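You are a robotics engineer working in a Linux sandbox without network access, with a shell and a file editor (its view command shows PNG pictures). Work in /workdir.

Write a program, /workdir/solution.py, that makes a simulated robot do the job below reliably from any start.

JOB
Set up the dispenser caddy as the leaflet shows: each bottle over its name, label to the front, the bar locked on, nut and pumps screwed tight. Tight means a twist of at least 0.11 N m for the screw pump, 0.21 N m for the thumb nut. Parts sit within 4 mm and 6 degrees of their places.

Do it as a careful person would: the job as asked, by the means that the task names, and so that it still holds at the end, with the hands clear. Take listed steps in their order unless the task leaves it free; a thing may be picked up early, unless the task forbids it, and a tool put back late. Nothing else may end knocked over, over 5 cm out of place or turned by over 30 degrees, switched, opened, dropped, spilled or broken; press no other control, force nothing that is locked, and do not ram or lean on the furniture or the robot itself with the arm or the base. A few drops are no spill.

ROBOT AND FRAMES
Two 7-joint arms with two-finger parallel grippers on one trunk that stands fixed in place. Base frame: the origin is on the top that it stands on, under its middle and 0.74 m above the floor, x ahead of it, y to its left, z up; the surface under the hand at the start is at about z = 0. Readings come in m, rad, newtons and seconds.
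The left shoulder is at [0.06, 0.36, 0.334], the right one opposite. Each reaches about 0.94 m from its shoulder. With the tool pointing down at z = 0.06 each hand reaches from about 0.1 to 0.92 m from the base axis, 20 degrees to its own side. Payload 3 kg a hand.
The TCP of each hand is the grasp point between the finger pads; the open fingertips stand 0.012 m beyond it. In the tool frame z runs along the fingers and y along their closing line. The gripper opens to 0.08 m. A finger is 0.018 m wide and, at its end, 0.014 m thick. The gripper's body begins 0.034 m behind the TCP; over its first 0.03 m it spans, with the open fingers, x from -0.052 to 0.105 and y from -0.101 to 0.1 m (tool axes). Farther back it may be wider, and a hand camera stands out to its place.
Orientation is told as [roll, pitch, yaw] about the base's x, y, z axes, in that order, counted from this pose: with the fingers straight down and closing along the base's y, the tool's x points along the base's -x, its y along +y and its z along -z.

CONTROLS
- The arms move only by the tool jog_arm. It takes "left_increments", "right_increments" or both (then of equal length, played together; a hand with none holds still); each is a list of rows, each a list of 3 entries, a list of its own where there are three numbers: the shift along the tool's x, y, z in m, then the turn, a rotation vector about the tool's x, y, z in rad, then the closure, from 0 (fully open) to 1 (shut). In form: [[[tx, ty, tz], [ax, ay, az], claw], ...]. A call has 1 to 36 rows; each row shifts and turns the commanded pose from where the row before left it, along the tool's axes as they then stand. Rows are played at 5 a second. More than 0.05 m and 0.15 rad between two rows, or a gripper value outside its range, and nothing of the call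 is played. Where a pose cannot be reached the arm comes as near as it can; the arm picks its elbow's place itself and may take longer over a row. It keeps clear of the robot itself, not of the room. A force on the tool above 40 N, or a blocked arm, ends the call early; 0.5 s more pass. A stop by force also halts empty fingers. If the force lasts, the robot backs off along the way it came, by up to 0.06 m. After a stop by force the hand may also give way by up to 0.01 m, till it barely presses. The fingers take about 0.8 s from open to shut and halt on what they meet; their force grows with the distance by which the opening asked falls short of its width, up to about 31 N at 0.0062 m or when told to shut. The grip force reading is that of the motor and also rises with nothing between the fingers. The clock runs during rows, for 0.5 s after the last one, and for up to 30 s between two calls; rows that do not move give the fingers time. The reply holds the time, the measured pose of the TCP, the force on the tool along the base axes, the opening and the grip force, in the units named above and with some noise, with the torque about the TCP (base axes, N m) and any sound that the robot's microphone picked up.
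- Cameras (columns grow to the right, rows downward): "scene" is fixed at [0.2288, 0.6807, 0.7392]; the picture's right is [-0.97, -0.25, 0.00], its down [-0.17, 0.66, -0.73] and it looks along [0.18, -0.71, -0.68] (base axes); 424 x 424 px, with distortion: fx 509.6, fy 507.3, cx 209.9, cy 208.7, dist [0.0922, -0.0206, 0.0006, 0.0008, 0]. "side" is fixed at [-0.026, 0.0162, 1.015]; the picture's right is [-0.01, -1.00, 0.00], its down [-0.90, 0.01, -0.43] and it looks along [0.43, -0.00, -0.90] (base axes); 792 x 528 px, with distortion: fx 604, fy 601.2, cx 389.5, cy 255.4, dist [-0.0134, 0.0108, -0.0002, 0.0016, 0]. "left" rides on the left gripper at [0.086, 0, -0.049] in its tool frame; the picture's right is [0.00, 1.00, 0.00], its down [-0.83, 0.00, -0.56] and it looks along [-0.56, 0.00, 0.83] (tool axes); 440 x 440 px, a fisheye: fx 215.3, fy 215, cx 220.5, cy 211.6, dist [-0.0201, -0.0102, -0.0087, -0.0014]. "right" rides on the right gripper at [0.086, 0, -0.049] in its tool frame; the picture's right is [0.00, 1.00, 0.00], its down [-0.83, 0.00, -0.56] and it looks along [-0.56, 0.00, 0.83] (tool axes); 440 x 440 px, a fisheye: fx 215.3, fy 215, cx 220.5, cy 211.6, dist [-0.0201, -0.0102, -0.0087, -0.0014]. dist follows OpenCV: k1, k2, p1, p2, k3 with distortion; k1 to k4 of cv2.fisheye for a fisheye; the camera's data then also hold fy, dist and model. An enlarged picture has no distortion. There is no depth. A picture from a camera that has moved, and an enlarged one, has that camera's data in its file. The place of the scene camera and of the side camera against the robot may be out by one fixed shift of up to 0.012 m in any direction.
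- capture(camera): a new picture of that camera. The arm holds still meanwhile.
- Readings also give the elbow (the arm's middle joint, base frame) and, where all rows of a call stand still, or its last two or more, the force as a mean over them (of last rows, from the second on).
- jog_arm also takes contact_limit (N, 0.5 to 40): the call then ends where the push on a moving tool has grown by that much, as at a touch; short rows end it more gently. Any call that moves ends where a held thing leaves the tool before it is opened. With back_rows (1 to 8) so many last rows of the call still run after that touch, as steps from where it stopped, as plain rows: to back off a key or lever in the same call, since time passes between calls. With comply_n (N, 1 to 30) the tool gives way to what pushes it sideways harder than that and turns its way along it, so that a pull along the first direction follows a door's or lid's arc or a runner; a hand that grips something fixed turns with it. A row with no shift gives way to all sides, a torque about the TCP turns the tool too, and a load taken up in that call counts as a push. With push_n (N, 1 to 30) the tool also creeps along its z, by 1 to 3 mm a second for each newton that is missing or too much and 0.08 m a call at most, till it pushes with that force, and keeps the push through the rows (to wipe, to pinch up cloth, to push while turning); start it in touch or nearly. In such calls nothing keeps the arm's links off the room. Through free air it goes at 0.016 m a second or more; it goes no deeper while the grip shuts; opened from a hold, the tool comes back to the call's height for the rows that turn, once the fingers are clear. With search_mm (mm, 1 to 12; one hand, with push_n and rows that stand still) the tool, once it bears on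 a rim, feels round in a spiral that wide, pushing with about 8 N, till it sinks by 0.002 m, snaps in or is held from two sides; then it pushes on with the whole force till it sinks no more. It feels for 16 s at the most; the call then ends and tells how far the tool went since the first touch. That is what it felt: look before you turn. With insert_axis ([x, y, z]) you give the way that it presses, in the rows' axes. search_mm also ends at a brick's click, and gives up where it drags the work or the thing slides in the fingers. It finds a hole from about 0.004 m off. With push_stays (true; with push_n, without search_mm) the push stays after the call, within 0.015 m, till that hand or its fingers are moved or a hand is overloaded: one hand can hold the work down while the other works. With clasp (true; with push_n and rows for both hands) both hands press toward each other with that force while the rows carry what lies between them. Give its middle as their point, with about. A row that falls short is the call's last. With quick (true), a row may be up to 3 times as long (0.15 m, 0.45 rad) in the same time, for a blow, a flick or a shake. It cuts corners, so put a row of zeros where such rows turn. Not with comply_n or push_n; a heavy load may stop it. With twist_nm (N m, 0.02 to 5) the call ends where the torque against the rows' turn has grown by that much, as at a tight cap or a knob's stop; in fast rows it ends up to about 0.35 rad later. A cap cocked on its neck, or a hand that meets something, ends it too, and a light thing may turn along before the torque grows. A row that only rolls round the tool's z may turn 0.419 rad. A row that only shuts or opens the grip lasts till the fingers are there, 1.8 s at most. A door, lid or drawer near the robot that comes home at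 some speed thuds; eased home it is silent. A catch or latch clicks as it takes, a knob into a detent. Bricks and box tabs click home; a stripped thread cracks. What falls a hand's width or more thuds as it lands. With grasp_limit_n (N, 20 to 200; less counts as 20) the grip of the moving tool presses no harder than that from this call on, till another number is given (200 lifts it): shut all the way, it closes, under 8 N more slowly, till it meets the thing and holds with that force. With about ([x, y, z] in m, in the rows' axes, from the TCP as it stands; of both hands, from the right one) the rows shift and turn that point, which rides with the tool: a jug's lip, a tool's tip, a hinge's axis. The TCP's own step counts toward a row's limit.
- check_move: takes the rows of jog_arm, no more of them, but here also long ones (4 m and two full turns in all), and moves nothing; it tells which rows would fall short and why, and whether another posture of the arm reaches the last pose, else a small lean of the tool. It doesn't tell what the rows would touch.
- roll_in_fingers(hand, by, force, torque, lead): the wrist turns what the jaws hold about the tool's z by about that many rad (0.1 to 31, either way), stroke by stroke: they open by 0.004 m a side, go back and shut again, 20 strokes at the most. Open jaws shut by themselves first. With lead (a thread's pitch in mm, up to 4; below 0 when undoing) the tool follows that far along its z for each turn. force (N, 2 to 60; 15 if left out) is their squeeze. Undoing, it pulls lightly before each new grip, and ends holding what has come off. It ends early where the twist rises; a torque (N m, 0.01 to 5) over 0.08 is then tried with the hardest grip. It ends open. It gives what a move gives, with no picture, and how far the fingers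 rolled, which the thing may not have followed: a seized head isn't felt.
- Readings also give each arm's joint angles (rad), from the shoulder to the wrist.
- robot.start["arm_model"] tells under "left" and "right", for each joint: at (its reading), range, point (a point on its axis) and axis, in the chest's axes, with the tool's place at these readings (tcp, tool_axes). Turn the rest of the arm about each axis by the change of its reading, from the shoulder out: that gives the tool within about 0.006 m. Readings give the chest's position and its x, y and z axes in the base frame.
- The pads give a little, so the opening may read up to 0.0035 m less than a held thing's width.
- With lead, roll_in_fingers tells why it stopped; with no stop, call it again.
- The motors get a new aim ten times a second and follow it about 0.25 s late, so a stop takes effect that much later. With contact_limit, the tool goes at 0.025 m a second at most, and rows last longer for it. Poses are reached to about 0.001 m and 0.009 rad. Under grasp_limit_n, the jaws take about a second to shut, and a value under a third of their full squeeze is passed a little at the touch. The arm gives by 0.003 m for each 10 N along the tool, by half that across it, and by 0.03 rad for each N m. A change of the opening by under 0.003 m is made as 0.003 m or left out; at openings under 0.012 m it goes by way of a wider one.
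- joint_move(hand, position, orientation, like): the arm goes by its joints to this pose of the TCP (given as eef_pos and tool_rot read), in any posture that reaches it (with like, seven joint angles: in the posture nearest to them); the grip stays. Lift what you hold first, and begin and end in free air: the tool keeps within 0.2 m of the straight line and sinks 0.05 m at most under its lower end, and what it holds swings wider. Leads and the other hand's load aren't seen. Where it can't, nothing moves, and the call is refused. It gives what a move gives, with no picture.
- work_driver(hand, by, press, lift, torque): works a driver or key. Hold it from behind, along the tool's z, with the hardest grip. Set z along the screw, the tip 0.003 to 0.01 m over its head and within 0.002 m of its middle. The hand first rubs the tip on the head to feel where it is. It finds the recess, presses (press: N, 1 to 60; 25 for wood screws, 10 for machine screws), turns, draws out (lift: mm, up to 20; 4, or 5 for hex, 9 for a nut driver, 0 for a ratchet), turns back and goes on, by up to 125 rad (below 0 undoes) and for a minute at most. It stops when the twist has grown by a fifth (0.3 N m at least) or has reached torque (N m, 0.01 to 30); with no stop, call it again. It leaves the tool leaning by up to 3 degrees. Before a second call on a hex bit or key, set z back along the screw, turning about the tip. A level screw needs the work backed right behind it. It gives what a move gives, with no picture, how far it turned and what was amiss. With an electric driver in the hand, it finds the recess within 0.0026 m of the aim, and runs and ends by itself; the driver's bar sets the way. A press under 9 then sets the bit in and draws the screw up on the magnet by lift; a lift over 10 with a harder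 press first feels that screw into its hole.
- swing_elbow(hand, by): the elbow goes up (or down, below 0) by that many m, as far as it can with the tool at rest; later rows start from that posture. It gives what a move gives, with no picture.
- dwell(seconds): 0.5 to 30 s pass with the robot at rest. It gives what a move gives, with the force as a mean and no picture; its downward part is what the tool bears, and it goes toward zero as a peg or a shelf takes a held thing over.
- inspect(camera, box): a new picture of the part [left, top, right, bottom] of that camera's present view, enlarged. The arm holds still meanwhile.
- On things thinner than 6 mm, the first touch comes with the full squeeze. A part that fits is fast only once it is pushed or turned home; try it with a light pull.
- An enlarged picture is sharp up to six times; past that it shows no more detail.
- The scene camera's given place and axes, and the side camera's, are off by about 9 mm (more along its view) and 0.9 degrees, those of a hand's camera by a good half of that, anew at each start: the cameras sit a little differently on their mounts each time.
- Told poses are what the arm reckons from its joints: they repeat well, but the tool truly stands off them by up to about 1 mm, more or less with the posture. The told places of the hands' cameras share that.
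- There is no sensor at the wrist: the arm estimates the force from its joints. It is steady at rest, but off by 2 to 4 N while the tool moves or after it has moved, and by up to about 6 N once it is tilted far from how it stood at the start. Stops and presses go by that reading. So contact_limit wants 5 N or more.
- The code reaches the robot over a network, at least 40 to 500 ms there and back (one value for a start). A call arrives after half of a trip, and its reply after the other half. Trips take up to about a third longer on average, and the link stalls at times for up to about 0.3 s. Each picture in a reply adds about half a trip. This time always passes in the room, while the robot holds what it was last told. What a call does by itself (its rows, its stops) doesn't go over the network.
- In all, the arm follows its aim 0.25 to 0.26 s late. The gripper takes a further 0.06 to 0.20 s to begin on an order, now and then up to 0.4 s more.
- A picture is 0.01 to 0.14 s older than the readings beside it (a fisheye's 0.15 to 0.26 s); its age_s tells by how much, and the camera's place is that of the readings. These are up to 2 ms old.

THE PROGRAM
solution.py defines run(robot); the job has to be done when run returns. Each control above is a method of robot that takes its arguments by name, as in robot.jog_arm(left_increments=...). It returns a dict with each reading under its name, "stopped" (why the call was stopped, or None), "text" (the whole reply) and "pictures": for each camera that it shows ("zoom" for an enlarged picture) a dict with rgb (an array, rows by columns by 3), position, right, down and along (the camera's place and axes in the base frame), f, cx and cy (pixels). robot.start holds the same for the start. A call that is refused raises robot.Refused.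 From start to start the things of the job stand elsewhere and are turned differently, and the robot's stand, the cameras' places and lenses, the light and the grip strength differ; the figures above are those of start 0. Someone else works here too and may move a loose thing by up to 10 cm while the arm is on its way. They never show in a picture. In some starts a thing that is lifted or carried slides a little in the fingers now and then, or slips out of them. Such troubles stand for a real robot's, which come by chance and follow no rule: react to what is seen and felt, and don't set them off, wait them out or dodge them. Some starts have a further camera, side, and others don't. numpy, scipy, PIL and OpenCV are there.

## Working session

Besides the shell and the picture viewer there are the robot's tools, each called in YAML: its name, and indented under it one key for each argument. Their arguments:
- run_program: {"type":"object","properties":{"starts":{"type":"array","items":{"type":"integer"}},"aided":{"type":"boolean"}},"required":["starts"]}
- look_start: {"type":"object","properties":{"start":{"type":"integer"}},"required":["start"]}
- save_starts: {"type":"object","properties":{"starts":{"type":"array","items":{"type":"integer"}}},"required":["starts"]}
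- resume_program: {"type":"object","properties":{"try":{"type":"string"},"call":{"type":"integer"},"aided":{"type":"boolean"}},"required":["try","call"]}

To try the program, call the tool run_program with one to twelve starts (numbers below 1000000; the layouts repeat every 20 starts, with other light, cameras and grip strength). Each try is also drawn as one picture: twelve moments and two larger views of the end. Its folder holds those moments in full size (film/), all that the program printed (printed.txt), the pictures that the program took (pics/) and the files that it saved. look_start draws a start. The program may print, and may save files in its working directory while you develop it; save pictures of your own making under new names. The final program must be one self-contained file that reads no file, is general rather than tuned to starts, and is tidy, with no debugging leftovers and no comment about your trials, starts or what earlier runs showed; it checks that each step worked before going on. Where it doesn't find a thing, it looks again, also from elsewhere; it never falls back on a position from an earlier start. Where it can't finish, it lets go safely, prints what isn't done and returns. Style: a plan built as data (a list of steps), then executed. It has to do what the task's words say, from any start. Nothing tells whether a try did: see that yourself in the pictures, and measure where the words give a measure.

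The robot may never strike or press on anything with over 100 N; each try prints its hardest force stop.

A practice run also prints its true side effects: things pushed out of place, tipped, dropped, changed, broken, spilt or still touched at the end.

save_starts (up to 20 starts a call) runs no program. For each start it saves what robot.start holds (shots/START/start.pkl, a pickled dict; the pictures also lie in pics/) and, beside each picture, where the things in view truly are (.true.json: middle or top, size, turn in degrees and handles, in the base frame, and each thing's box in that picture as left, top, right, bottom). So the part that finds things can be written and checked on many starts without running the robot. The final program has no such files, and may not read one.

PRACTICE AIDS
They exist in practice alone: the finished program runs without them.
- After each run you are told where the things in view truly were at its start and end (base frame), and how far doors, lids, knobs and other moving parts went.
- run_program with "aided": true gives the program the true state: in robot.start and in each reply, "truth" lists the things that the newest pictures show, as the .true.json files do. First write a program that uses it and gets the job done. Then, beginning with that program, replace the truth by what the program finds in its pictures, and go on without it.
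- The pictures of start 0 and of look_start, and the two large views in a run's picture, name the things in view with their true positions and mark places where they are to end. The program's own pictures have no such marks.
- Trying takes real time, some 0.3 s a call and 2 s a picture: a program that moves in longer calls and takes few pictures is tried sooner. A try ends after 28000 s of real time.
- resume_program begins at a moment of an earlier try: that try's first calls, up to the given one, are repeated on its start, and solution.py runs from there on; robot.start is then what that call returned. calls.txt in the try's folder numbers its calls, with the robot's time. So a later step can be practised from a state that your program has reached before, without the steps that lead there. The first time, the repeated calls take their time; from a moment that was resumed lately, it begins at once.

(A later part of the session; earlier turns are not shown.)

```bash
cd /workdir; grep -n "def strain" -A40 src/e_arm.py
```

```text
184:    def strain(self, pose):
185-        """How awkward a pose is for this arm; infinite where it is out of reach."""
186-        wrist, twist, lean = self.joints(pose)[0], abs(self.twist(pose)), HALF - tilt_of(pose)
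187-        span, apart = (np.linalg.norm(wrist - self.shoulder * (1, sign, 1)) for sign in (1, -1))
188-        if twist > 2.6 or lean > 1.05 or not 0.18 < span < 0.715:
189-            return np.inf
190-        excess = (twist - 1.9) / 0.6, (0.31 - span) / 0.06, (span - 0.6) / 0.08, (0.48 - apart) / 0.12
191-        return sum(max(value, 0) ** 2 for value in excess) + 2 * lean ** 2 + 0.5 * span
192-
193-    def body(self):
194-        elbow = self.reading('elbow')
195-        wrist = self.joints(self.pose, elbow)[0]
196-        return [hand_at(self.pose, self.opening), limb(self.shoulder, elbow, 0.085), limb(elbow, wrist, 0.075)]
197-
198-    def perch(self, pose, height, room, opening, load):
199-        """A pose at a height, with room all round, that is a straight line away; or None."""
200-        needed = min(0.003, room.clearance(self, [pose], opening) - 0.002)
201-        for aside in SIDESTEPS:
202-            top = shifted(pose, max(height - pose[2, 3], 0) * Z + aside)
203-            line = between(pose, top, 0.02, 1)[::-1]
204-            if (room.clearance(self, [top], opening, load) > ROOMY
205-                    and room.clearance(self, line, opening, load if aside.any() else None, needed) > needed
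206-                    and all(self.posture(pose) is not None for pose in line[::3]
207-                            if pose is line[0] or separation(pose, self.pose)[0] > 0.04)):
208-                return top
209-        return None
210-
211-    def route(self, start, goal, room, opening, load=None):
212-        """The lowest clear way, or None: straight to a first pose, by the joints to the last but one, straight on."""
213-        for height in (0, 0.08, 0.13, 0.17) * room.complete + (0.21, 0.26, 0.31, 0.37, 0.44):
214-            last = self.perch(goal, height, room, opening, load)
215-            first = last is not None and self.perch(start, height, room, opening, load)
216-            if not np.ndim(first):
217-                continue
218-            midway = self.linkage.forward((self.posture(first) + self.posture(last)) / 2)[0]
219-            outward = 0.08 * compass(heading(midway[:3, 3] - self.shoulder))
220-            for detour in ([], [shifted(midway, outward)], [shifted(midway, -outward)]):
221-                postures = [self.posture(pose) for pose in [first, *detour, last]]
222-                poses = (self.linkage.forward(posture)[0] for a, b in zip(postures, postures[1:])
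223-                         for posture in np.linspace(a, b, int(np.abs(b - a) @ LEVERS / 0.03) + 2))
224-                if all(map(np.ndim, postures)) and room.clearance(self, poses, opening, load, ROOMY) > ROOMY:
```

```bash
cd /workdir && cat src/g_job.py
```

```text
# ----------------------------------------------------------------- the job

SURVEY = [('left', 0.42), ('left', 0.13), ('right', -0.38), ('right', -0.12)]
NOOKS = [(0.15, 0.15), (0.15, -0.15), (0.5, -0.4), (0.5, 0.45), (0.15, 0.6), (0.2, -0.52)]
NUDGES = [0 * Z] + [0.003 * compass(angle) for angle in angles(6)]
RIM = 0.025     # up to what height above its seat a part rests on the rim of a hole or on the stud
SLIDES = [(0.001, 0.008, 0.04), (0.003, 0.08, 0.12), (0.007, 0.25, 0.12)]    # shift, pitch and roll in the fingers
ROLLS = np.linspace(-0.3, 0.3, 17)      # how far a pump may roll as the fingers shut
LAGS = np.arange(-0.15, 1.1, 0.15)      # how far a pump may stay behind the fingers that turn it
NUT_TORQUE, NUT_TORQUE_LIMIT = 0.37, 0.6
NUT_TURN, COLLAR_TURN = 37.6, 12.6      # from being set on until they meet their seats


class Job:
    def __init__(self, robot):
        self.rig = Rig(robot)
        self.arms, self.busy = list(self.rig.arms.values()), None
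        self.leaflet, self.rest = Item(leaflet_shape(), name='leaflet', twins=[spin(HALF * Z)]), Thing(rest_shape())
        self.caddy = Item(caddy_shape(), name='caddy', twins=[spin(HALF * Z)])
        self.stand = Item(stand_shape(), name='pump stand')
        self.bottles = {name: make_bottle(name, colour) for name, colour in zip(POCKETS, ('brown', 'green', 'white'))}
        self.bar, self.nut, self.pumps = make_bar(), make_nut(), [make_pump() for _ in POCKETS]
        self.items = [self.leaflet, self.caddy, self.stand, *self.bottles.values(), self.bar, *self.pumps, self.nut]
        self.scene = Scene(robot_body() + self.items + [self.rest])
        for name, x in POCKETS.items():
            self.bottles[name].goals = [Place(frame((x, 0, POCKET_FLOOR)), self.caddy, (0.13, 0.026))]
        self.bar.goals = [Place(frame((BAR_MIDDLE, 0, POST_TOP)), self.caddy, (0.05, 0.032), aside=0.06)]
        self.nut.goals = [Place(standing((POST, 0, NUT_LOOSE), yaw), self.caddy, (0.04, 0.016), 0.0025,
                                thread=NUT_LOOSE - BAR_TOP) for yaw in angles(12)]
        self.necks = {name: Place(standing((x, 0, COLLAR_LOOSE), 0.06), self.caddy, (TUBE + 0.03, 0.018), 0.0025,
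                                  thread=COLLAR_LOOSE - COLLAR_TIGHT) for name, x in POCKETS.items()}
        self.holes = [Place(standing((x, 0, STAND_TOP), yaw), self.stand, (TUBE + 0.025, TUBE + 0.008), 0.04)
                      for x in STAND_HOLES for yaw in angles(12)]
        self.fitted = {}    # the parts that are in their places for good, with their poses on the caddy
        self.loads = []     # what the hands held at the last trouble

    def fit_in(self, part, offset):
        """From now on a part is one with the caddy."""
        self.caddy.shape, self.fitted[part] = self.caddy.shape.joined(part.shape, offset), offset
        for group in (self.items, self.scene.members, self.pumps):
            if part in group:
                group.remove(part)

    # moving about

    def travel(self, arm, goal):
        """Move a hand: directly, or by way of its parking place, the middle of the table or a step to its side."""
        room = Room(self.scene.without(arm.held))
        for via in ([], [PARKING[arm.side]], [CROSSING], [shifted(arm.pose, 0.4 * arm.shoulder * Y + 0.05 * Z)]):
            routes = [arm.route(a, b, room, arm.opening, arm.load) for a, b in zip([arm.pose] + via, via + [goal])]
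            if all(routes) and room.clearance(arm, via, arm.opening, arm.load) > ROOMY:
                for route in routes:
                    arm.travel(route)
                return
        raise Trouble(f'there is no clear way for the {arm.side} arm')

    def park(self, arm):
        if separation(arm.pose, PARKING[arm.side])[0] > 0.02:
            self.travel(arm, PARKING[arm.side])

    def use(self, arm):
        """Clear the way for one arm."""
        self.busy = arm
        self.park(arm.other)

    # looking

    def seats(self, item):
        """The poses that a part has in the places made for it, with their play."""
        if item in self.pumps and self.stand.pose is not None:
            yield [hole.pose for hole in self.holes], RESTING
        if self.caddy.pose is None:
            return
        if item in self.pumps:
            yield [neck.pose @ standing(-0.002 * Z, yaw) for neck in self.necks.values() for yaw in angles(8)], THREADED
        elif item is self.nut:
            yield [self.caddy.pose @ frame((POST, 0, z)) for z in (NUT_LOOSE, BAR_TOP)], THREADED
        elif item.goals:
            yield [item.goals[0].pose], SEATED

    def on_rest(self, item):
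        return item is self.bar and abs(item.pose[2, 3] - REST_TOP) < 0.004 and tilt_of(item.pose) < 0.05

    def find(self, item, views, former):
        hints, known = list(self.seats(item)), [] if former is None else [former]
        if known:
            near = [([pose for pose in poses if separation(pose, former)[0] < 0.012], play) for poses, play in hints]
            hints = near + [(known, RESTING)] + hints
        fit = locate(item, hints, views, self.scene.without(item))
        if fit.fair or fit.good:
            item.pose = min((fit.pose @ turn for turn in item.same),
                            key=lambda pose: 9 * tilt_of(pose) + sum(separation(pose, old)[1] for old in known))
            if self.on_rest(item):
                self.rest.pose = item.pose @ frame((0.005, 0, -REST_TOP))

    def confirm(self, item, views, slack):
        """Whether views bear out an item's pose, or at least don't speak against it; it follows them beyond a slack."""
        evidence = evidence_on(item, views, self.scene)
        fit = evidence.follow(item.pose, [0.3 * RESTING, RESTING])
        if fit.present and item.drift(fit.pose) > slack:
            item.pose = fit.pose
        return fit.present or fit.area < 0.002 and evidence.rate(item.pose).support > -0.1

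    def take_stock(self, views, items, slack, anew=None):
        """Check some items against views, and look anew for those that are not where they were."""
        doubtful = {item: item.pose for item in items
                    if item is anew or item.pose is None or not self.confirm(item, views, slack)}
        for item in doubtful:
            item.pose = None
        for item, former in doubtful.items():
            self.find(item, views, former)

    def overview(self):
        views = []
        for side, y in SURVEY:
            arm = self.rig.arms[side]
            self.use(arm)
            self.travel(arm, frame((0.4, y, 0.36), rotation(0.5 * Y) @ DOWN))
            arm.open()
            views.append(arm.look())
        return views

    def look_round(self, item, views, arms):
        """A close view of an item from a side that the views so far leave out."""
        points, outward = marks_on(item)
        others, room = self.scene.without(item).things, Room(self.scene)

        def sight(eye):
            clear = unhidden(np.array(eye), points, others)
            return clear, clear & (np.sum(unit(eye - points) * outward, 1) > 0.37)

        @lru_cache(None)
        def worth(eye):
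            clear, facing = sight(eye)
            repeats = sum(np.linalg.norm(eye - view.eye) < 0.1 for view in views)
            return 2 * clear.mean() + 8 * (facing & fresh).mean() - repeats

        fresh = ~np.any([sight(view.eye)[1] for view in views] + [np.zeros(len(points), bool)], 0)
        options = [(cost + arm.strain(pose) + (2 if views else 0.4) * (arm is not self.busy) - worth(eye), arm, pose)
                   for cost, eye, pose in viewpoints(item.middle) for arm in arms if not arm.held]
        for _, arm, pose in by_cost(options):
            if pose[2, 3] > 0.16 and room.clearance(arm, [pose], FULL_OPENING) > 0.025:
                self.use(arm)
                route = arm.route(arm.pose, pose, room, FULL_OPENING)
                if route and arm.reaches(pose):
                    arm.travel(route)
                    arm.open()
                    return arm.look(item.corners)
        raise Trouble(f'there is no way to look at the {item.name}')

    def views_of(self, item, count, arms):
        views = []
        for _ in range(count):
            views.append(self.look_round(item, views, arms))
        return views

    def search(self, item):
        """Look for a missing item behind other things and in the corners of the table."""
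        hides = [thing.middle for thing in (self.caddy, self.stand) if thing.pose is not None]
        for spot in hides + [np.r_[nook, 0.03] for nook in NOOKS]:
            nook = Item(Shape([box(0.1, 0.1, 0.03)]), frame(spot), 'table')
            self.find(item, self.views_of(nook, 2, self.arms), None)
            if item.pose is not None:
                return
        raise Trouble(f'the {item.name} is nowhere to be seen')

    def examine(self, item):
        """Place an item and its neighbours from close by, and find the label of a bottle."""
        if item.pose is None:
            self.search(item)
        views = []
        for _ in range(6):
            views.append(self.look_round(item, views, self.arms))
            if len(views) > 1:
                centre = item.middle
                near = [other for other in self.items if other.pose is None
                        or other.shape.distance(apply(inverse(other.pose), [centre])) < 0.1]
                self.take_stock(views, near, 0.001, item)
                if item.pose is None or self.caddy.pose is None:
                    raise Trouble(f'the {item.name} or the caddy is not where it was')
                if np.linalg.norm(item.middle - centre) > 0.025:
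                    views = []
                elif item.sides != 4 or read_label(item, views, self.scene.without(item)) or len(views) > 3:
                    return
        raise Trouble(f'the {item.name} cannot be made out')

    def refit(self, item, view, plays, slack=0.0, leeway=0.012):
        """Bring an item's pose up to date with one more view."""
        fit = evidence_on(item, [view], self.scene).follow(item.pose, plays)
        if not fit.present or np.linalg.norm(fit.pose[:3, 3] - item.pose[:3, 3]) > leeway:
            raise Trouble(f'the {item.name} is not where it was')
        if item.drift(fit.pose) > slack:
            item.pose = fit.pose

    def watch(self, part, view):
        """Bring the caddy and a screw part on it up to date with one more view; returns the part's pose on it."""
        offset = inverse(self.caddy.pose) @ part.pose
        self.refit(self.caddy, view, [0.3 * RESTING, RESTING], leeway=0.04)
        part.pose = self.caddy.pose @ standing(np.r_[part.goals[0].offset[:2, 3], offset[2, 3]], heading(offset[:3, 0]))
        evidence, play = evidence_on(part, [view], self.scene), THREADED * (1, 1, 0.6, 1, 1, 0.4)
        if part in self.pumps:
            lag = max(LAGS, key=lambda lag: evidence.sharpen(part.pose @ spin(lag * Z), play).outline - 0.02 * abs(lag))
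            part.pose = part.pose @ spin(lag * Z)
        self.refit(part, view, [play, THREADED * (1.5, 1.5, 1, 1, 1, 0.4)])
        part.pose = part.goals[0].threaded(part.pose)
        return inverse(self.caddy.pose) @ part.pose

    # taking and putting

    def places_for(self, part):
        """A part's goals; then where it can be put down to be gripped afresh: upright, lying, or just as it is held."""
        yield part.goals
        room = Room(self.scene.without(part))
        spots = [standing(spot, yaw) for spot in free_spots(room) for yaw in angles(8)]
        upright = [Place(spot) for spot in spots]
        if part in self.pumps:
            upright = [hole for hole in self.holes if self.stand.pose is not None
                       and room.gap(Thing(part.shape, shifted(hole.pose, 0.005 * Z))) > -0.001]
        elif part is self.bar and self.rest.pose is not None:
            upright += [Place(self.rest.pose @ standing(REST_TOP * Z, yaw)) for yaw in angles(2)]
        yield rated_places(part, upright, final_holds(part, self.arms, room, (-1, 0.6)), room)
        rolled = [rest @ spin(roll * Z) for rest in part.rests if rest[2, 2] < 0.5
                  for roll in angles(part.sides if rest[2, 2] > -0.9 else 1)]
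        lifts = [-lowest(part.shape, pose) for pose in rolled]
        flat = [Place(spot @ shifted(pose, lift * Z), slack=0.012, aimed=False, cost=400 * lift)
                for pose, lift in zip(rolled, lifts) for spot in spots]
        slanted = [backed(frame(part.spot, rotation(side * Z) @ rotation(lean * Y) @ DOWN), 0.005)
                   for side in angles(part.sides) for lean in angles(4) + TURN / 8]
        onward = [(2.5 if grasp[2, 2] < 0 else 10, arm, grasp) for arm in self.arms for grasp in slanted
                  if grasp[2, 2] > 0 or part in self.pumps or lowest(hand_shape(40), grasp) > 0.002]
        yield rated_places(part, flat, final_holds(part, self.arms, room, (0.6, 1.1)) + onward, room)
        yield from (places_as_held(part, arm.grasp, room) for arm in self.arms if arm.held is part)

    def plan_pick(self, part, fineness):
        """Arm, grasp, way out and place for moving a part, best to a goal or to where it can go on from; or None."""
        scene, arms = self.scene.without(part), {arm: 0.2 * (arm is not self.busy) for arm in self.arms}
        picks, better, doubtful = Picks(part, scene, arms, fineness), [], []

        def promising():
            for places in self.places_for(part):
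                dead_ends = []
                for *plan, place in picks.towards(places):
                    if place in dead_ends:
                        continue
                    if not better or any(Picks(replace(part, pose=place.pose), scene, arms).towards(better)):
                        yield *plan, place
                        continue
                    doubtful.append((*plan, place))
                    dead_ends.append(place)
                    if len(dead_ends) > 7:
                        break
                better.extend(places)
            yield from doubtful

        for arm, grasp, way, place in promising():
            self.use(arm)
            if arm.reaches(part.pose @ grasp, shifted(part.pose @ grasp, way[-1]), place.pose @ grasp):
                return arm, grasp, way, place
        return None

    def draw_out(self, part):
        """Slide a part that lies where it cannot be taken into the open; not far if what it lies on may go along."""
        moved = [part, self.rest] if self.on_rest(part) else [part]
        reach = 0.041 if lowest(part.shape, part.pose) > 0.007 else 0.28
        room, whole = Room(self.scene.without(*moved)), Room(self.scene)
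        touches = by_cost((arm.strain(hand) + 20 * np.linalg.norm(spot - part.middle) + 10 * opening
                           + part.tried(arm, hand), arm, hand, opening)
                          for spot, hand, opening in touches_on(part) for arm in self.arms)
        touches = ((arm, hand, opening) for _, arm, hand, opening in touches
                   if hand_fits(arm, hand, opening, room) > SNUG and arm.posture(hand) is not None
< truncated lines 271-294 >
...in the fingers and where its place is; returns whether the part is made out."""
        part, plays = arm.held, []
        view = arm.look(np.vstack([part.corners, apply(place.pose, part.spot)]))
        for shift, pitch, roll in SLIDES:
            plays.append(freedom((shift, min(shift, 0.0015), shift), (0.007, pitch, 0.007), arm.pose[:3, :3]))
            if part.grip(arm.grasp).round:
                plays[-1][3:, 5] = roll * part.pose[:3, 2]
        try:
            self.refit(part, view, plays, slack, 0.04)
        except Trouble:
            return False
        if part in self.pumps and place in part.goals:
            part.pose = swivelled(part, view.detail, self.scene.without(part), ROLLS)
        arm.grasp = inverse(part.pose) @ arm.pose
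        if place.anchor and anchor_in_view:
            self.refit(place.anchor, view, [0.3 * RESTING, RESTING], slack)
        return True

    def set_down(self, arm, place):
        """Lower the held part from the entrance of a place until it sits there; returns whether it does."""
        part, room = arm.held, Room(self.scene.without(arm.held))

        def hand(offset):
            return shifted(place.pose, offset) @ arm.grasp

        def excess():
            return part.pose[2, 3] - place.pose[2, 3]

        for stage, height in enumerate(place.stops[1:] + place.stops[-1:] if place.aimed else ()):
            if (not self.take_aim(arm, place, stage == 0 or not place.aside)
                    or hand_fits(arm, hand(0 * Z), part.opening(arm.grasp), room) < SNUG / 2):
                return False
            level = hand(excess() * Z)
            if arm.move([level, level, hand(height * Z)], SLOW, contact_limit=10):
                return False
        for nudge in NUDGES[:None if place.anchor else 1]:
            above, home = hand(nudge + place.stops[-1] * Z), hand(nudge - 0.003 * Z)
            arm.go([above], SLOW)
            arm.trim(above)
            arm.move([home], GENTLE, contact_limit=7)
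            for effort in (partial(arm.move, [home], GENTLE, contact_limit=10), arm.feel_in):
                if place.anchor and place.slack <= excess() < RIM:
                    effort()
            if excess() < place.slack:
                return True
            arm.go([shifted(arm.pose, (above[2, 3] - arm.pose[2, 3]) * Z)], SLOW)
            if not self.take_aim(arm, place, not place.aside, 0.002):
                break
        return False

    def deliver(self, arm, *planned):
        """Put the held part down as planned, or else into the best kind of place that will have it."""
        part, failed = arm.held, []
        for places in itertools.chain([planned], self.places_for(part)):
            room = Room(self.scene.without(part))
            routes = ((place, way_to_place(arm, part, arm.grasp, arm.pose, place, room))
                      for _, place in by_cost((arm.strain(one.pose @ arm.grasp) + one.cost, one) for one in places)
                      if all(separation(place.pose, other.pose)[0] > 0.001 for other in failed))
            place, route = next(((place, route) for place, route in routes
                                 if route and arm.reaches(place.pose @ arm.grasp)), (None, None))
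            if place:
                arm.travel(route)
                if self.set_down(arm, place):
                    return arm.let_go()
                arm.go([shifted(arm.pose, (place.stops[0] + place.pose[2, 3] - part.pose[2, 3]) * Z)], SLOW)
                failed.append(place)
        raise Trouble(f'the {part.name} cannot be put down')

    def bring(self, choose):
        """Move a part until it is seen to sit in one of its goals; returns it."""
        for _ in range(7):
            part = choose()
            self.examine(part)
            if part is not choose():
                continue
            if any(goal.holds(part) for goal in part.goals):
                return part
            if Room(self.scene.without(part, self.caddy)).gap(Thing(part.shape, part.goals[0].pose)) < 0:
                raise Trouble(f'something lies in the place of the {part.name}')
            plan = self.plan_pick(part, 1) or self.plan_pick(part, 3)
            if not plan:
                self.draw_out(part)
                continue
            arm, grasp, way_out, place = plan
            part.tries.append((arm, part.pose @ grasp))
            self.refit(part, self.approach(arm, part, grasp), [0.3 * RESTING, RESTING])
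            arm.take(part, grasp)
            arm.go([shifted(arm.pose, offset) for offset in way_out], SLOW, contact_limit=14)
            part.goals[0].turned = 0.0
            self.deliver(arm, place)
        raise Trouble(f'the {part.name} does not stay in its place')

    # screwing

    def plan_stroke(self, part, sides, angle):
        """Arm, grasp and sweep for turning a screw part in by up to an angle, from one of some sides with costs."""
        room = Room(self.scene.without(part))
        part.pose = part.goals[0].threaded(part.pose)
        for sweep in (angle, 0.7 * angle, 0.4 * angle):
            options = []
            for arm, (side, cost) in itertools.product(self.arms, sides.items()):
                grasp = frame(part.spot, rotation(side * Z) @ DOWN)
                poses = [part.pose @ grasp @ spin(share * sweep * Z) for share in np.linspace(0, 1, 12)]
                options.append((cost + max(map(arm.strain, poses)) + 0.5 * (arm is not self.busy), arm, grasp, poses))
            for _, arm, grasp, poses in by_cost(options):
                if room.clearance(arm, poses, part.opening(grasp)) > SNUG:
                    self.use(arm)
                    route = arm.route(arm.pose, backed(poses[0]), Room(self.scene), part.opening(grasp))
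                    if route and arm.reaches(poses[0], poses[-1]):
                        return arm, grasp, sweep
        raise Trouble(f'there is no room to turn the {part.name}')

    def stroke(self, part, sides, angle, pitch, force, pace, **limits):
        """Turn a screw part in by up to an angle; returns whether a torque limit was met, and its pose on the caddy."""
        arm, grasp, sweep = self.plan_stroke(part, sides, angle)
        self.watch(part, self.approach(arm, part, grasp))
        arm.take(part, grasp, force)
        goal, start = part.goals[0], arm.pose
        goal.turned += sweep
        stopped = arm.turn(sweep, pitch, pace, **limits)
        goal.turned += separation(start, arm.pose)[1] - sweep
        arm.let_go()
        if stopped and 'torque' not in stopped:
            raise Trouble(f'the arm was stopped at the {part.name}: {stopped}')
        return bool(stopped), self.watch(part, arm.look(part.corners))

    def pump_for(self, name):
        """The pump on a bottle, or else the handiest of those that are on none."""
        def order(pump):
            if pump.pose is None:
                return 1, 9
            on = [other for other, neck in self.necks.items() if separation(neck.pose, pump.pose)[0] < 0.015]
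            if on:
                return 0 if name in on else 2, 0
            return 1, round(tilt_of(pump.pose)) + 0.01 * self.pumps.index(pump)
        pump = min(self.pumps, key=order)
        pump.goals = [self.necks[name]]
        return pump

    # the steps

    def get_bearings(self):
        for arm in self.arms:
            arm.camera.error = frame()
            arm.go([shifted(arm.pose, max(0.43 - arm.pose[2, 3], 0) * Z)])
        for item in self.items:
            item.pose = None
        views = self.overview()
        self.scene.find_sides(views)
        self.take_stock(views, [self.leaflet, self.caddy, self.stand, *self.bottles.values()], 0)
        if self.caddy.pose is None or self.leaflet.pose is None:
            raise Trouble('the caddy or the leaflet is not in sight')
        self.scene.back = max(thing.corners[:, 0].max() for thing in (self.caddy, self.leaflet))
        for arm in self.arms[::-1]:
            close = self.views_of(self.caddy, 5, [arm])
            if calibrate(arm.camera, self.caddy, close, Scene(robot_body() + [self.leaflet])) > 0.002:
                raise Trouble(f'the views of the {arm.side} camera do not agree')
        self.scene.find_sides(views)
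        self.take_stock(views, [item for item in self.items if item is not self.caddy], 0)

    def seat(self, part):
        self.fit_in(self.bring(lambda: part), part.goals[0].offset)

    def seat_bottle(self, name):
        self.seat(self.bottles[name])

    def seat_bar(self):
        self.seat(self.bar)

    def screw_nut(self):
        """Run the nut down in long strokes; once it has resisted two short, slow ones, give it a last twist."""
        nut, sides, resisted = self.bring(lambda: self.nut), dict.fromkeys(angles(12), 0), 0
        for _ in range(32):
            ahead, before = NUT_TURN - nut.goals[0].turned, self.caddy.pose
            if ahead > 0.3 and not resisted:
                met, offset = self.stroke(nut, sides, min(ahead, HALF), NUT_PITCH, LIGHTEST, EASY, twist_nm=NUT_TORQUE)
            else:
                angle = np.clip(-ahead, 0.35, 0.7)
                met, offset = self.stroke(nut, sides, angle, NUT_PITCH, HARDEST, GENTLE, twist_nm=NUT_TORQUE)
            resisted = resisted + 1 if met or separation(before, self.caddy.pose)[1] > 0.1 else 0
            if resisted > 1 and offset[2, 3] < BAR_TOP + 0.0025:
                self.stroke(nut, sides, 0.45, NUT_PITCH, HARDEST, EASY, twist_nm=NUT_TORQUE_LIMIT)
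                return self.fit_in(nut, frame((POST, 0, BAR_TOP)))
            if resisted > 3:
                break
        raise Trouble('the nut does not come tight on the bar')

    def screw_pump(self, name):
        """Turn a pump in, stroke by stroke, until it is down and stays behind in light fingers."""
        pump, neck, lags = self.bring(lambda: self.pump_for(name)), self.necks[name], 0
        yaw = heading((inverse(self.caddy.pose) @ pump.pose)[:3, 0])
        if not neck.turned:
            neck.first_yaw = yaw
        neck.turned -= wrap(neck.turned + yaw - neck.first_yaw)
        for _ in range(14):
            angle = 0.6 if lags else np.clip(COLLAR_TURN + 0.5 - neck.turned, 0.6, HALF)
            offset = self.stroke(pump, {-QUARTER: 0, QUARTER: 0.4}, angle, COLLAR_PITCH, LIGHTEST, STEADY)[1]
            lag = wrap(neck.turned + heading(offset[:3, 0]) - neck.first_yaw)
            neck.turned, lags = neck.turned - lag, lags + 1 if lag > 0.25 else 0
            if lags + (neck.turned > COLLAR_TURN - 0.3) > 1 and offset[2, 3] < COLLAR_TIGHT + 0.0025:
                return self.fit_in(pump, standing((POCKETS[name], 0, COLLAR_TIGHT), heading(offset[:3, 0])))
        raise Trouble(f'the pump of the {name} does not come tight')

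    def check_all(self):
        """See that every part still sits in its place, and take the hands away."""
        views = self.views_of(self.caddy, 2, self.arms)
        self.take_stock(views, [self.caddy], 0)
        if self.caddy.pose is None:
            raise Trouble('the caddy is not where it was')
        for part, offset in self.fitted.items():
            part.pose = self.caddy.pose @ offset
        apart = replace(self.scene, members=[*self.scene.without(self.caddy).members, *self.fitted,
                                             Thing(caddy_shape(), self.caddy.pose)])
        for part in self.fitted:
            if evidence_on(part, views, apart).rate(part.pose).match < 0.5:
                raise Trouble(f'the {part.name} is not seen in its place')
        for arm in self.arms:
            self.park(arm)

    # after trouble

    def stand_back(self):
        """Take the hands out of what they were doing; they keep a loose part."""
        self.rig.call('dwell', seconds=1)
        for arm in self.arms:
            part = arm.held
            if part and not any(goal.holds(part) for goal in part.goals):
                arm.move([shifted(arm.pose, max(0.15 - lowest(part.shape, part.pose), 0) * Z)], SLOW, contact_limit=14)
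            elif not part and arm.closure == 1 and arm.opening > 0.003:
                arm.abandon()
            elif arm.pose[2, 3] < 0.16 and (part or Room(self.scene).clearance(arm, [backed(arm.pose)], 0) > 0):
                arm.let_go()

    def recover(self):
        """See where everything is now, and put down what is held; at first without carrying it round the table."""
        self.stand_back()
        self.pumps = self.pumps[1:] + self.pumps[:1]
        former, self.loads = self.loads, [arm.held for arm in self.arms]
        views = [arm.look() for arm in self.arms] if any(self.loads) and self.loads != former else self.overview()
        self.take_stock(views, [item for item in self.items if item not in self.loads], 0.004)
        if self.caddy.pose is None:
            self.search(self.caddy)
        self.empty_hands()

    def empty_hands(self):
        for arm in self.arms:
            if arm.held:
                self.use(arm)
                self.deliver(arm)

    def leave(self):
        """End with empty hands that are clear of everything."""
        for action in (self.stand_back, self.empty_hands, *[arm.abandon for arm in self.arms if arm.held],
                       *[partial(self.park, arm) for arm in self.arms]):
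            try:
                action()
            except Exception as trouble:
                print('trouble:', trouble)


@dataclass
class Step:
    """What to do, and for which bottles; among these the order is free."""
    task: str
    action: object
    names: tuple = ((),)


EACH_BOTTLE = [(name,) for name in POCKETS]
PLAN = [
    Step('find the things on the table', Job.get_bearings),
    Step('stand the {} over its name, label to the front', Job.seat_bottle, EACH_BOTTLE),
    Step('lay the bar over the necks and the stud', Job.seat_bar),
    Step('screw the nut tight', Job.screw_nut),
    Step('screw a pump tight on the {}', Job.screw_pump, EACH_BOTTLE),
    Step('check the finished caddy', Job.check_all),
]
ATTEMPTS = 5


def carry_out(job, step):
    """Do a step, with fresh attempts after trouble; returns the tasks that are left undone."""
    waiting, troubled = list(step.names), False
    for _ in range(ATTEMPTS + 2 * len(waiting)):
        try:
            if troubled and step is not PLAN[0]:
                job.recover()
            step.action(job, *waiting[0])
            print('done:', step.task.format(*waiting.pop(0)))
            troubled = False
        except Exception as trouble:
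            print('trouble:', trouble)
            waiting, troubled = waiting[1:] + waiting[:1], True
        if not waiting:
            break
    return [step.task.format(*names) for names in waiting]


def run(robot):
    job, undone = Job(robot), []
    for step in PLAN:
        undone += [step.task.format(*names) for names in step.names] if undone else carry_out(job, step)
    job.leave()
    for task in undone:
        print('NOT DONE:', task)
```

```bash
cd /workdir && cat src/f_plan.py
```

```text
# ---------------------------------------------------------- planning moves

SNUG = 0.0015
BACKS = (0, 0.0025, 0.005, 0.0095, 0.018, 0.025)   # how far short of a grip's spot the hand may stay


@dataclass(eq=False)
class Place:
    """Where a part can be put: a pose on another thing or, with no anchor, on the table."""
    offset: np.ndarray
    anchor: Item = None
    stops: tuple = (0.025,)     # heights above it from which the hand takes aim
    slack: float = 0.003        # how much higher the part may come to rest
    aimed: bool = True          # whether it matters just how the part sits in the fingers
    cost: float = 0.0           # how awkward it is to go on from here
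    aside: float = 0.0          # how far the hand keeps to the robot's side at the first stop, to see past the part
    thread: float = 0.0         # how far the part is screwed down from here
    turned: float = 0.0         # the angle by which the part that sits here has been screwed in
    first_yaw: float = 0.0      # its yaw on the anchor before that

    @property
    def pose(self):
        return self.anchor.pose @ self.offset if self.anchor else self.offset

    def entrance(self, grasp):
        hand = shifted(self.pose, self.stops[0] * Z) @ grasp
        return hand @ frame(-np.sign(hand[0, 1]) * self.aside * Y)

    def threaded(self, pose):
        """A screw part's pose, set upright and no lower than its thread goes."""
        return standing(np.r_[pose[:2, 3], max(pose[2, 3], self.pose[2, 3] - self.thread)], heading(pose[:3, 0]))

    def holds(self, part):
        """Whether a part sits here; a screwed part may have any yaw, and may have sunk along its thread."""
        if part.pose is None or self.anchor.pose is None:
            return False
        step = step_between(self.pose, part.pose, part.pose[:3, 3])
        turn = tilt_of(part.pose) if part.sides > 4 else np.linalg.norm(step[3:])
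        return np.hypot(*step[:2]) < 0.004 and -0.0035 - self.thread < step[2] < 0.0035 and turn < 0.1


def by_cost(options):
    """Those of some options, each a cost and more, that can be had at all; the cheapest first."""
    return sorted((option for option in options if option[0] < np.inf), key=lambda option: option[0])


def hand_fits(arm, pose, opening, room):
    """How much room the hand has on its way in to a pose, or out of it."""
    return room.clearance(arm, [backed(pose, back) for back in (0, 0.012, 0.025, 0.045, STANDOFF)], opening)


def cramp(gap):
    return max(0.008 - gap, 0) / 0.006 if gap > SNUG else np.inf


def holds_on(part, pose, fineness=1):
    """For each direction from which the hand can come at a part: costs and grasps, the hand's poses in its frame."""
    up, holds = pose[2, :3], []
    level = heading(up) if abs(up[2]) < 0.98 else 0.0
    for sides in {grip.sides for grip in part.grips if fineness > 1 or grip.sides <= part.sides}:
        offers = [(0.3 * rank + 40 * back, grip.spot, back)
                  for rank, grip in enumerate(part.grips) if grip.sides == sides
                  for back in BACKS if back < 0.01 or part.shape.distance(grip.spot[None]) < 0.003 - back]
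        around = level + angles(sides * fineness) if sides > 4 else angles(sides)
        for side, lean in itertools.product(around, angles(24 * fineness)):
            axes = rotation(side * Z) @ rotation(lean * Y) @ DOWN
            holds.append([(cost, backed(frame(spot, axes), back)) for cost, spot, back in offers])
    if part.pinch:
        across = rotation(turn_onto(Y, part.pinch.line))
        for side, lean in itertools.product(angles(2), heading((up @ across)[[2, 0]]) + angles(24 * fineness)):
            grasp = frame(part.pinch.spot, across @ rotation(lean * Y) @ rotation(side * Z) @ DOWN)
            holds.append([(3, backed(grasp, back)) for back in part.pinch.backs])
    return [[(cost + 4 * abs(up @ grasp[:3, 1]), grasp) for cost, grasp in group] for group in holds
            if up @ group[0][1][:3, 2] < -0.55 and abs(up @ group[0][1][:3, 1]) < 0.6]


def cheapest_first(options, refine):
    """Refine options, each a cost and more and the cheapest first, into dearer variants; yields these in that order."""
    waiting, count = [], itertools.count()
    for option in itertools.chain(options, [(np.inf,)]):
        while waiting and waiting[0][0] <= option[0]:
            yield heapq.heappop(waiting)[2]
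        if option[0] == np.inf:
            return
        for variant in refine(*option):
            if variant[0] < np.inf:
                heapq.heappush(waiting, (variant[0], next(count), variant))


def ways_out(part, room):
    """Lists of offsets along which a part comes free of its neighbours, the plainest first."""
    axis = part.pose[:3, 2]
    ways = [[(0.03 - part.shape.low[2]) * axis]] if axis[2] > 0.95 else []
    ways.append([0.04 * Z])
    for distance, direction in itertools.product((0.02, 0.045, 0.075, 0.11), [axis, -axis, *map(compass, angles(12))]):
        slide = 0.003 * Z + distance * direction
        if slide[2] > 0:
            ways.append([0.003 * Z, slide, slide + 0.04 * Z])
    allowed = min(room.gap(part), 0) - 0.0015
    for way in ways:
        poses = along_path([shifted(part.pose, offset) for offset in [0 * Z] + way + [way[-1] + 0.1 * Z]], 0.005, 1)
        if all(room.gap(Thing(part.shape, pose)) > allowed for pose in poses):
            yield way


def ways_along(part, arms, room, reach):
    """Shifts along the table, up to some reach, that leave a part easier to take; the best first."""
    grasps = [grasp for group in holds_on(part, part.pose) for _, grasp in group[3::4]]
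    grasps = grasps[::len(grasps) // 60 + 1]

    def ease(shift):
        hands = [(arm, shifted(part.pose, shift) @ grasp, part.opening(grasp)) for arm in arms for grasp in grasps]
        return sum(np.clip(room.clearance(arm, [hand, backed(hand, 0.04)], opening), 0, 0.01) / (1 + strain)
                   for arm, hand, opening in hands if (strain := arm.strain(hand)) < np.inf)

    def is_free(shift):
        moved = Thing(part.shape, shifted(part.pose, shift))
        return room.gap(moved) > allowed and room.scene.on_table(moved.corners, 0.04).all()

    allowed, present, rated = min(room.gap(part), 0.003) - 0.002, ease(0 * Z), []
    for direction in heading(part.pose[:3, 0] if abs(part.pose[2, 2]) > 0.5 else part.pose[:3, 2]) + angles(32):
        free = list(itertools.takewhile(is_free, np.outer(np.arange(0.008, reach, 0.008), compass(direction))))
        rated += [((present - ease(shift)) / (0.12 + np.linalg.norm(shift)), shift) for shift in free[:0:-6]]
    return [shift for cost, shift in by_cost(rated) if cost < 0]


def touches_on(part):
    """Spots all over the top of a part, with the hand's pose and opening as both fingertips or one rest on them."""
    skin = apply(part.pose, part.shape.skin)
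    top = skin[skin[:, 2] > skin[:, 2].max() - 0.001]
    spots = [top[np.linalg.norm(top - top.mean(0), axis=1).argmin()]]
    for _ in range(8):
        apart = np.linalg.norm(top[:, None] - spots, axis=2).min(1)
        if apart.max() > 0.02:
            spots.append(top[apart.argmax()])
    spots = [spot + 0.005 * unit(spots[0] - spot) for spot in spots]
    for yaw, lean, side in itertools.product(angles(24), np.linspace(-1, 1, 11), (0, -1, 1)):
        axes = rotation(yaw * Z) @ rotation(lean * Y) @ DOWN
        tip = axes @ (-0.009 * np.sign(round(axes[2, 0], 3)), side * (FULL_OPENING / 2 + 0.007), 0.012)
        for spot in spots:
            yield spot, frame(spot - tip, axes), abs(side) * FULL_OPENING


def way_to_place(arm, part, grasp, start, place, room):
    """The hand's route with a part to the entrance of a place, or None where it does not fit."""
    hand, entrance = place.pose @ grasp, place.entrance(grasp)
    gap = room.clearance(arm, between(hand, entrance, 0.015, 1), part.width(grasp))
    if min(gap, hand_fits(arm, hand, part.opening(grasp), room)) > SNUG and arm.posture(backed(hand)) is not None:
        return arm.route(start, entrance, room, part.width(grasp), Thing(part.shape, inverse(grasp)))
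    return None


class Picks:
    """The ways of taking a part out of a scene that holds everything else; each arm comes with a cost."""

    def __init__(self, part, scene, arms, fineness=1):
        self.part, self.rest, self.room = part, Room(scene), Room(replace(scene, members=scene.members + [part]))
        self.holds = holds_on(part, part.pose, fineness)
        self.ways = list(itertools.islice(ways_out(part, self.rest), 5))
        hands = [part.pose @ group[0][1] for group in self.holds]
        self.starts = by_cost((cost + arm.strain(hand) + 2 * part.tried(arm, hand), arm, i)
                              for arm, cost in arms.items() for i, hand in enumerate(hands))
        self.leaving, self.in_reach = lru_cache(None)(self.leaving), lru_cache(None)(self.in_reach)

    def leaving(self, arm, i, k):
        """How cramped a hold is, and the way out with it, or None."""
        grasp = self.holds[i][k][1]
        hand = self.part.pose @ grasp
        cost = cramp(hand_fits(arm, hand, self.part.opening(grasp), self.room))
        for way in self.ways if cost < np.inf and arm.posture(hand) is not None else ():
            poses = along_path([shifted(hand, offset) for offset in [0 * Z] + way], 0.012, 1)
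            if self.rest.clearance(arm, poses, self.part.width(grasp)) > SNUG:
                return cost, way
        return np.inf, None

    def in_reach(self, arm, i, k):
        grasp = self.holds[i][k][1]
        return bool(arm.route(PARKING[arm.side], backed(self.part.pose @ grasp), self.room, self.part.opening(grasp)))

    def destinations(self, places, cost, arm, i):
        if any(self.leaving(arm, i, k)[1] for k in range(len(self.holds[i]))):
            for place in places:
                yield cost + arm.strain(place.pose @ self.holds[i][0][1]) + place.cost, arm, i, place

    def variants(self, cost, arm, i, place):
        found = []
        for k, (extra, grasp) in enumerate(self.holds[i]):
            tight, way = self.leaving(arm, i, k)
            if way:
                tight += cramp(hand_fits(arm, place.pose @ grasp, self.part.opening(grasp), self.rest))
                found.append((cost + extra + tight, arm, i, k, way, place))
                if tight == 0:
                    break
        return by_cost(found)[:2]

    def towards(self, places):
        """Arm, grasp, way out and place for bringing the part to one of some places, the best first."""
        options = cheapest_first(cheapest_first(self.starts, partial(self.destinations, places)), self.variants)
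        options = (option for option in options if self.in_reach(*option[1:4]))
        for _, arm, i, k, way, place in itertools.islice(options, 40):
            grasp = self.holds[i][k][1]
            if way_to_place(arm, self.part, grasp, shifted(self.part.pose @ grasp, way[-1]), place, self.rest):
                yield arm, grasp, way, place


def free_spots(room):
    """For each arm, the three spots of the table within easy reach that have the most room around them."""
    low = room.points[room.points[:, 2] < 0.2, :2]
    for shoulder in SHOULDERS.values():
        spots = np.array([shoulder * (1, 1, 0) + reach * compass(bearing)
                          for reach in np.arange(0.3, 0.56, 0.03) for bearing in np.arange(-1.5, 1.55, 0.1)])
        spots = spots[room.scene.on_table(spots, 0.1)]
        merits = np.array([min(np.linalg.norm(low - spot[:2], axis=1).min(), room.wall_gap(spot[None]) - 0.06, 0.16)
                           - 0.05 * np.linalg.norm(spot[:2] - (0.35, 0.7 * shoulder[1])) for spot in spots])
        for _ in range(3):
            best = spots[merits.argmax()]
            merits -= np.linalg.norm(spots - best, axis=1) < 0.12
            yield best


def places_as_held(part, grasp, room):
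    """Places on the table that keep the hand upright, however the part lies in it."""
    for spot, yaw in itertools.product(free_spots(room), angles(8)):
        pose = frame(spot, rotation(yaw * Z) @ DOWN) @ inverse(grasp)
        yield Place(shifted(pose, max(-lowest(part.shape, pose), 0.018) * Z), slack=0.02, aimed=False)


def rated_places(part, places, onward, room):
    """The places that have room for a part, each with the cost of the best of some onward holds there."""
    grasps = np.reshape([grasp for _, _, grasp in onward], (-1, 4, 4))

    def onward_cost(place):
        hands = place.pose @ grasps
        level = np.flatnonzero((np.abs(hands[:, 2, 1]) < 0.3) & (hands[:, 2, 2] < -0.55))
        for cost, i in by_cost((onward[i][0] + onward[i][1].strain(hands[i]), i) for i in level)[:6]:
            poses = [hands[i], backed(hands[i]), shifted(backed(hands[i]), 0.05 * Z)]
            if cost < 30 and room.clearance(onward[i][1], poses, part.opening(grasps[i])) > 0.004:
                return cost
        return 30

    return [replace(place, cost=place.cost + onward_cost(place)) for place in places
            if place.anchor or np.isclose(place.pose[2, 3], REST_TOP) or room.gap(Thing(part.shape, place.pose)) > 0.03]


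def final_holds(part, arms, room, leans):
    """Cost, arm and grasp of the best ways of holding a part at its goals, with a lean in some range."""
    options = [(arm.strain(goal.pose @ grasp), arm, grasp, goal.pose @ grasp) for goal in part.goals for arm in arms
               for grasp in (group[:4][-1][1] for group in holds_on(part, goal.pose))
               if leans[0] < HALF - tilt_of(grasp) < leans[1]]
    options = ((cost + cramp(hand_fits(arm, hand, part.opening(grasp), room)), arm, grasp)
               for cost, arm, grasp, hand in by_cost(options) if arm.posture(backed(hand)) is not None)
    return list(itertools.islice((option for option in options if option[0] < np.inf), 60))


def viewpoints(centre):
    """Cost, eye and the hand's poses that put its camera there with a point in view."""
    for azimuth, slant, distance in itertools.product(angles(16), (0.5, 0.8), (0.22, 0.3, 0.4)):
        eye = centre + distance * (np.sin(slant) * compass(azimuth) + np.cos(slant) * Z)
        for dip, skew in ((0, 0), (-0.3, 0), (0.3, 0), (0, -0.6), (0, 0.6)):
            axes = rotation((azimuth + HALF + skew) * Z) @ rotation((CAMERA_SLANT - slant + dip) * Y) @ DOWN
            yield 5 * distance + abs(dip) + abs(skew), tuple(eye), frame(eye - axes @ CAMERA, axes)


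def marks_on(item):
    """Points of an item that are worth seeing, with the directions that they face."""
    if item.sides == 4:
        return map(np.array, zip(*[(grid[i, j], outward) for grid, outward in label_faces(item)
                                   for i in (0, -1) for j in (0, -1)]))
    outward = np.array([compass(angle) for angle in angles(16)])
    return apply(item.pose, item.spot) + 0.012 * outward, outward
```

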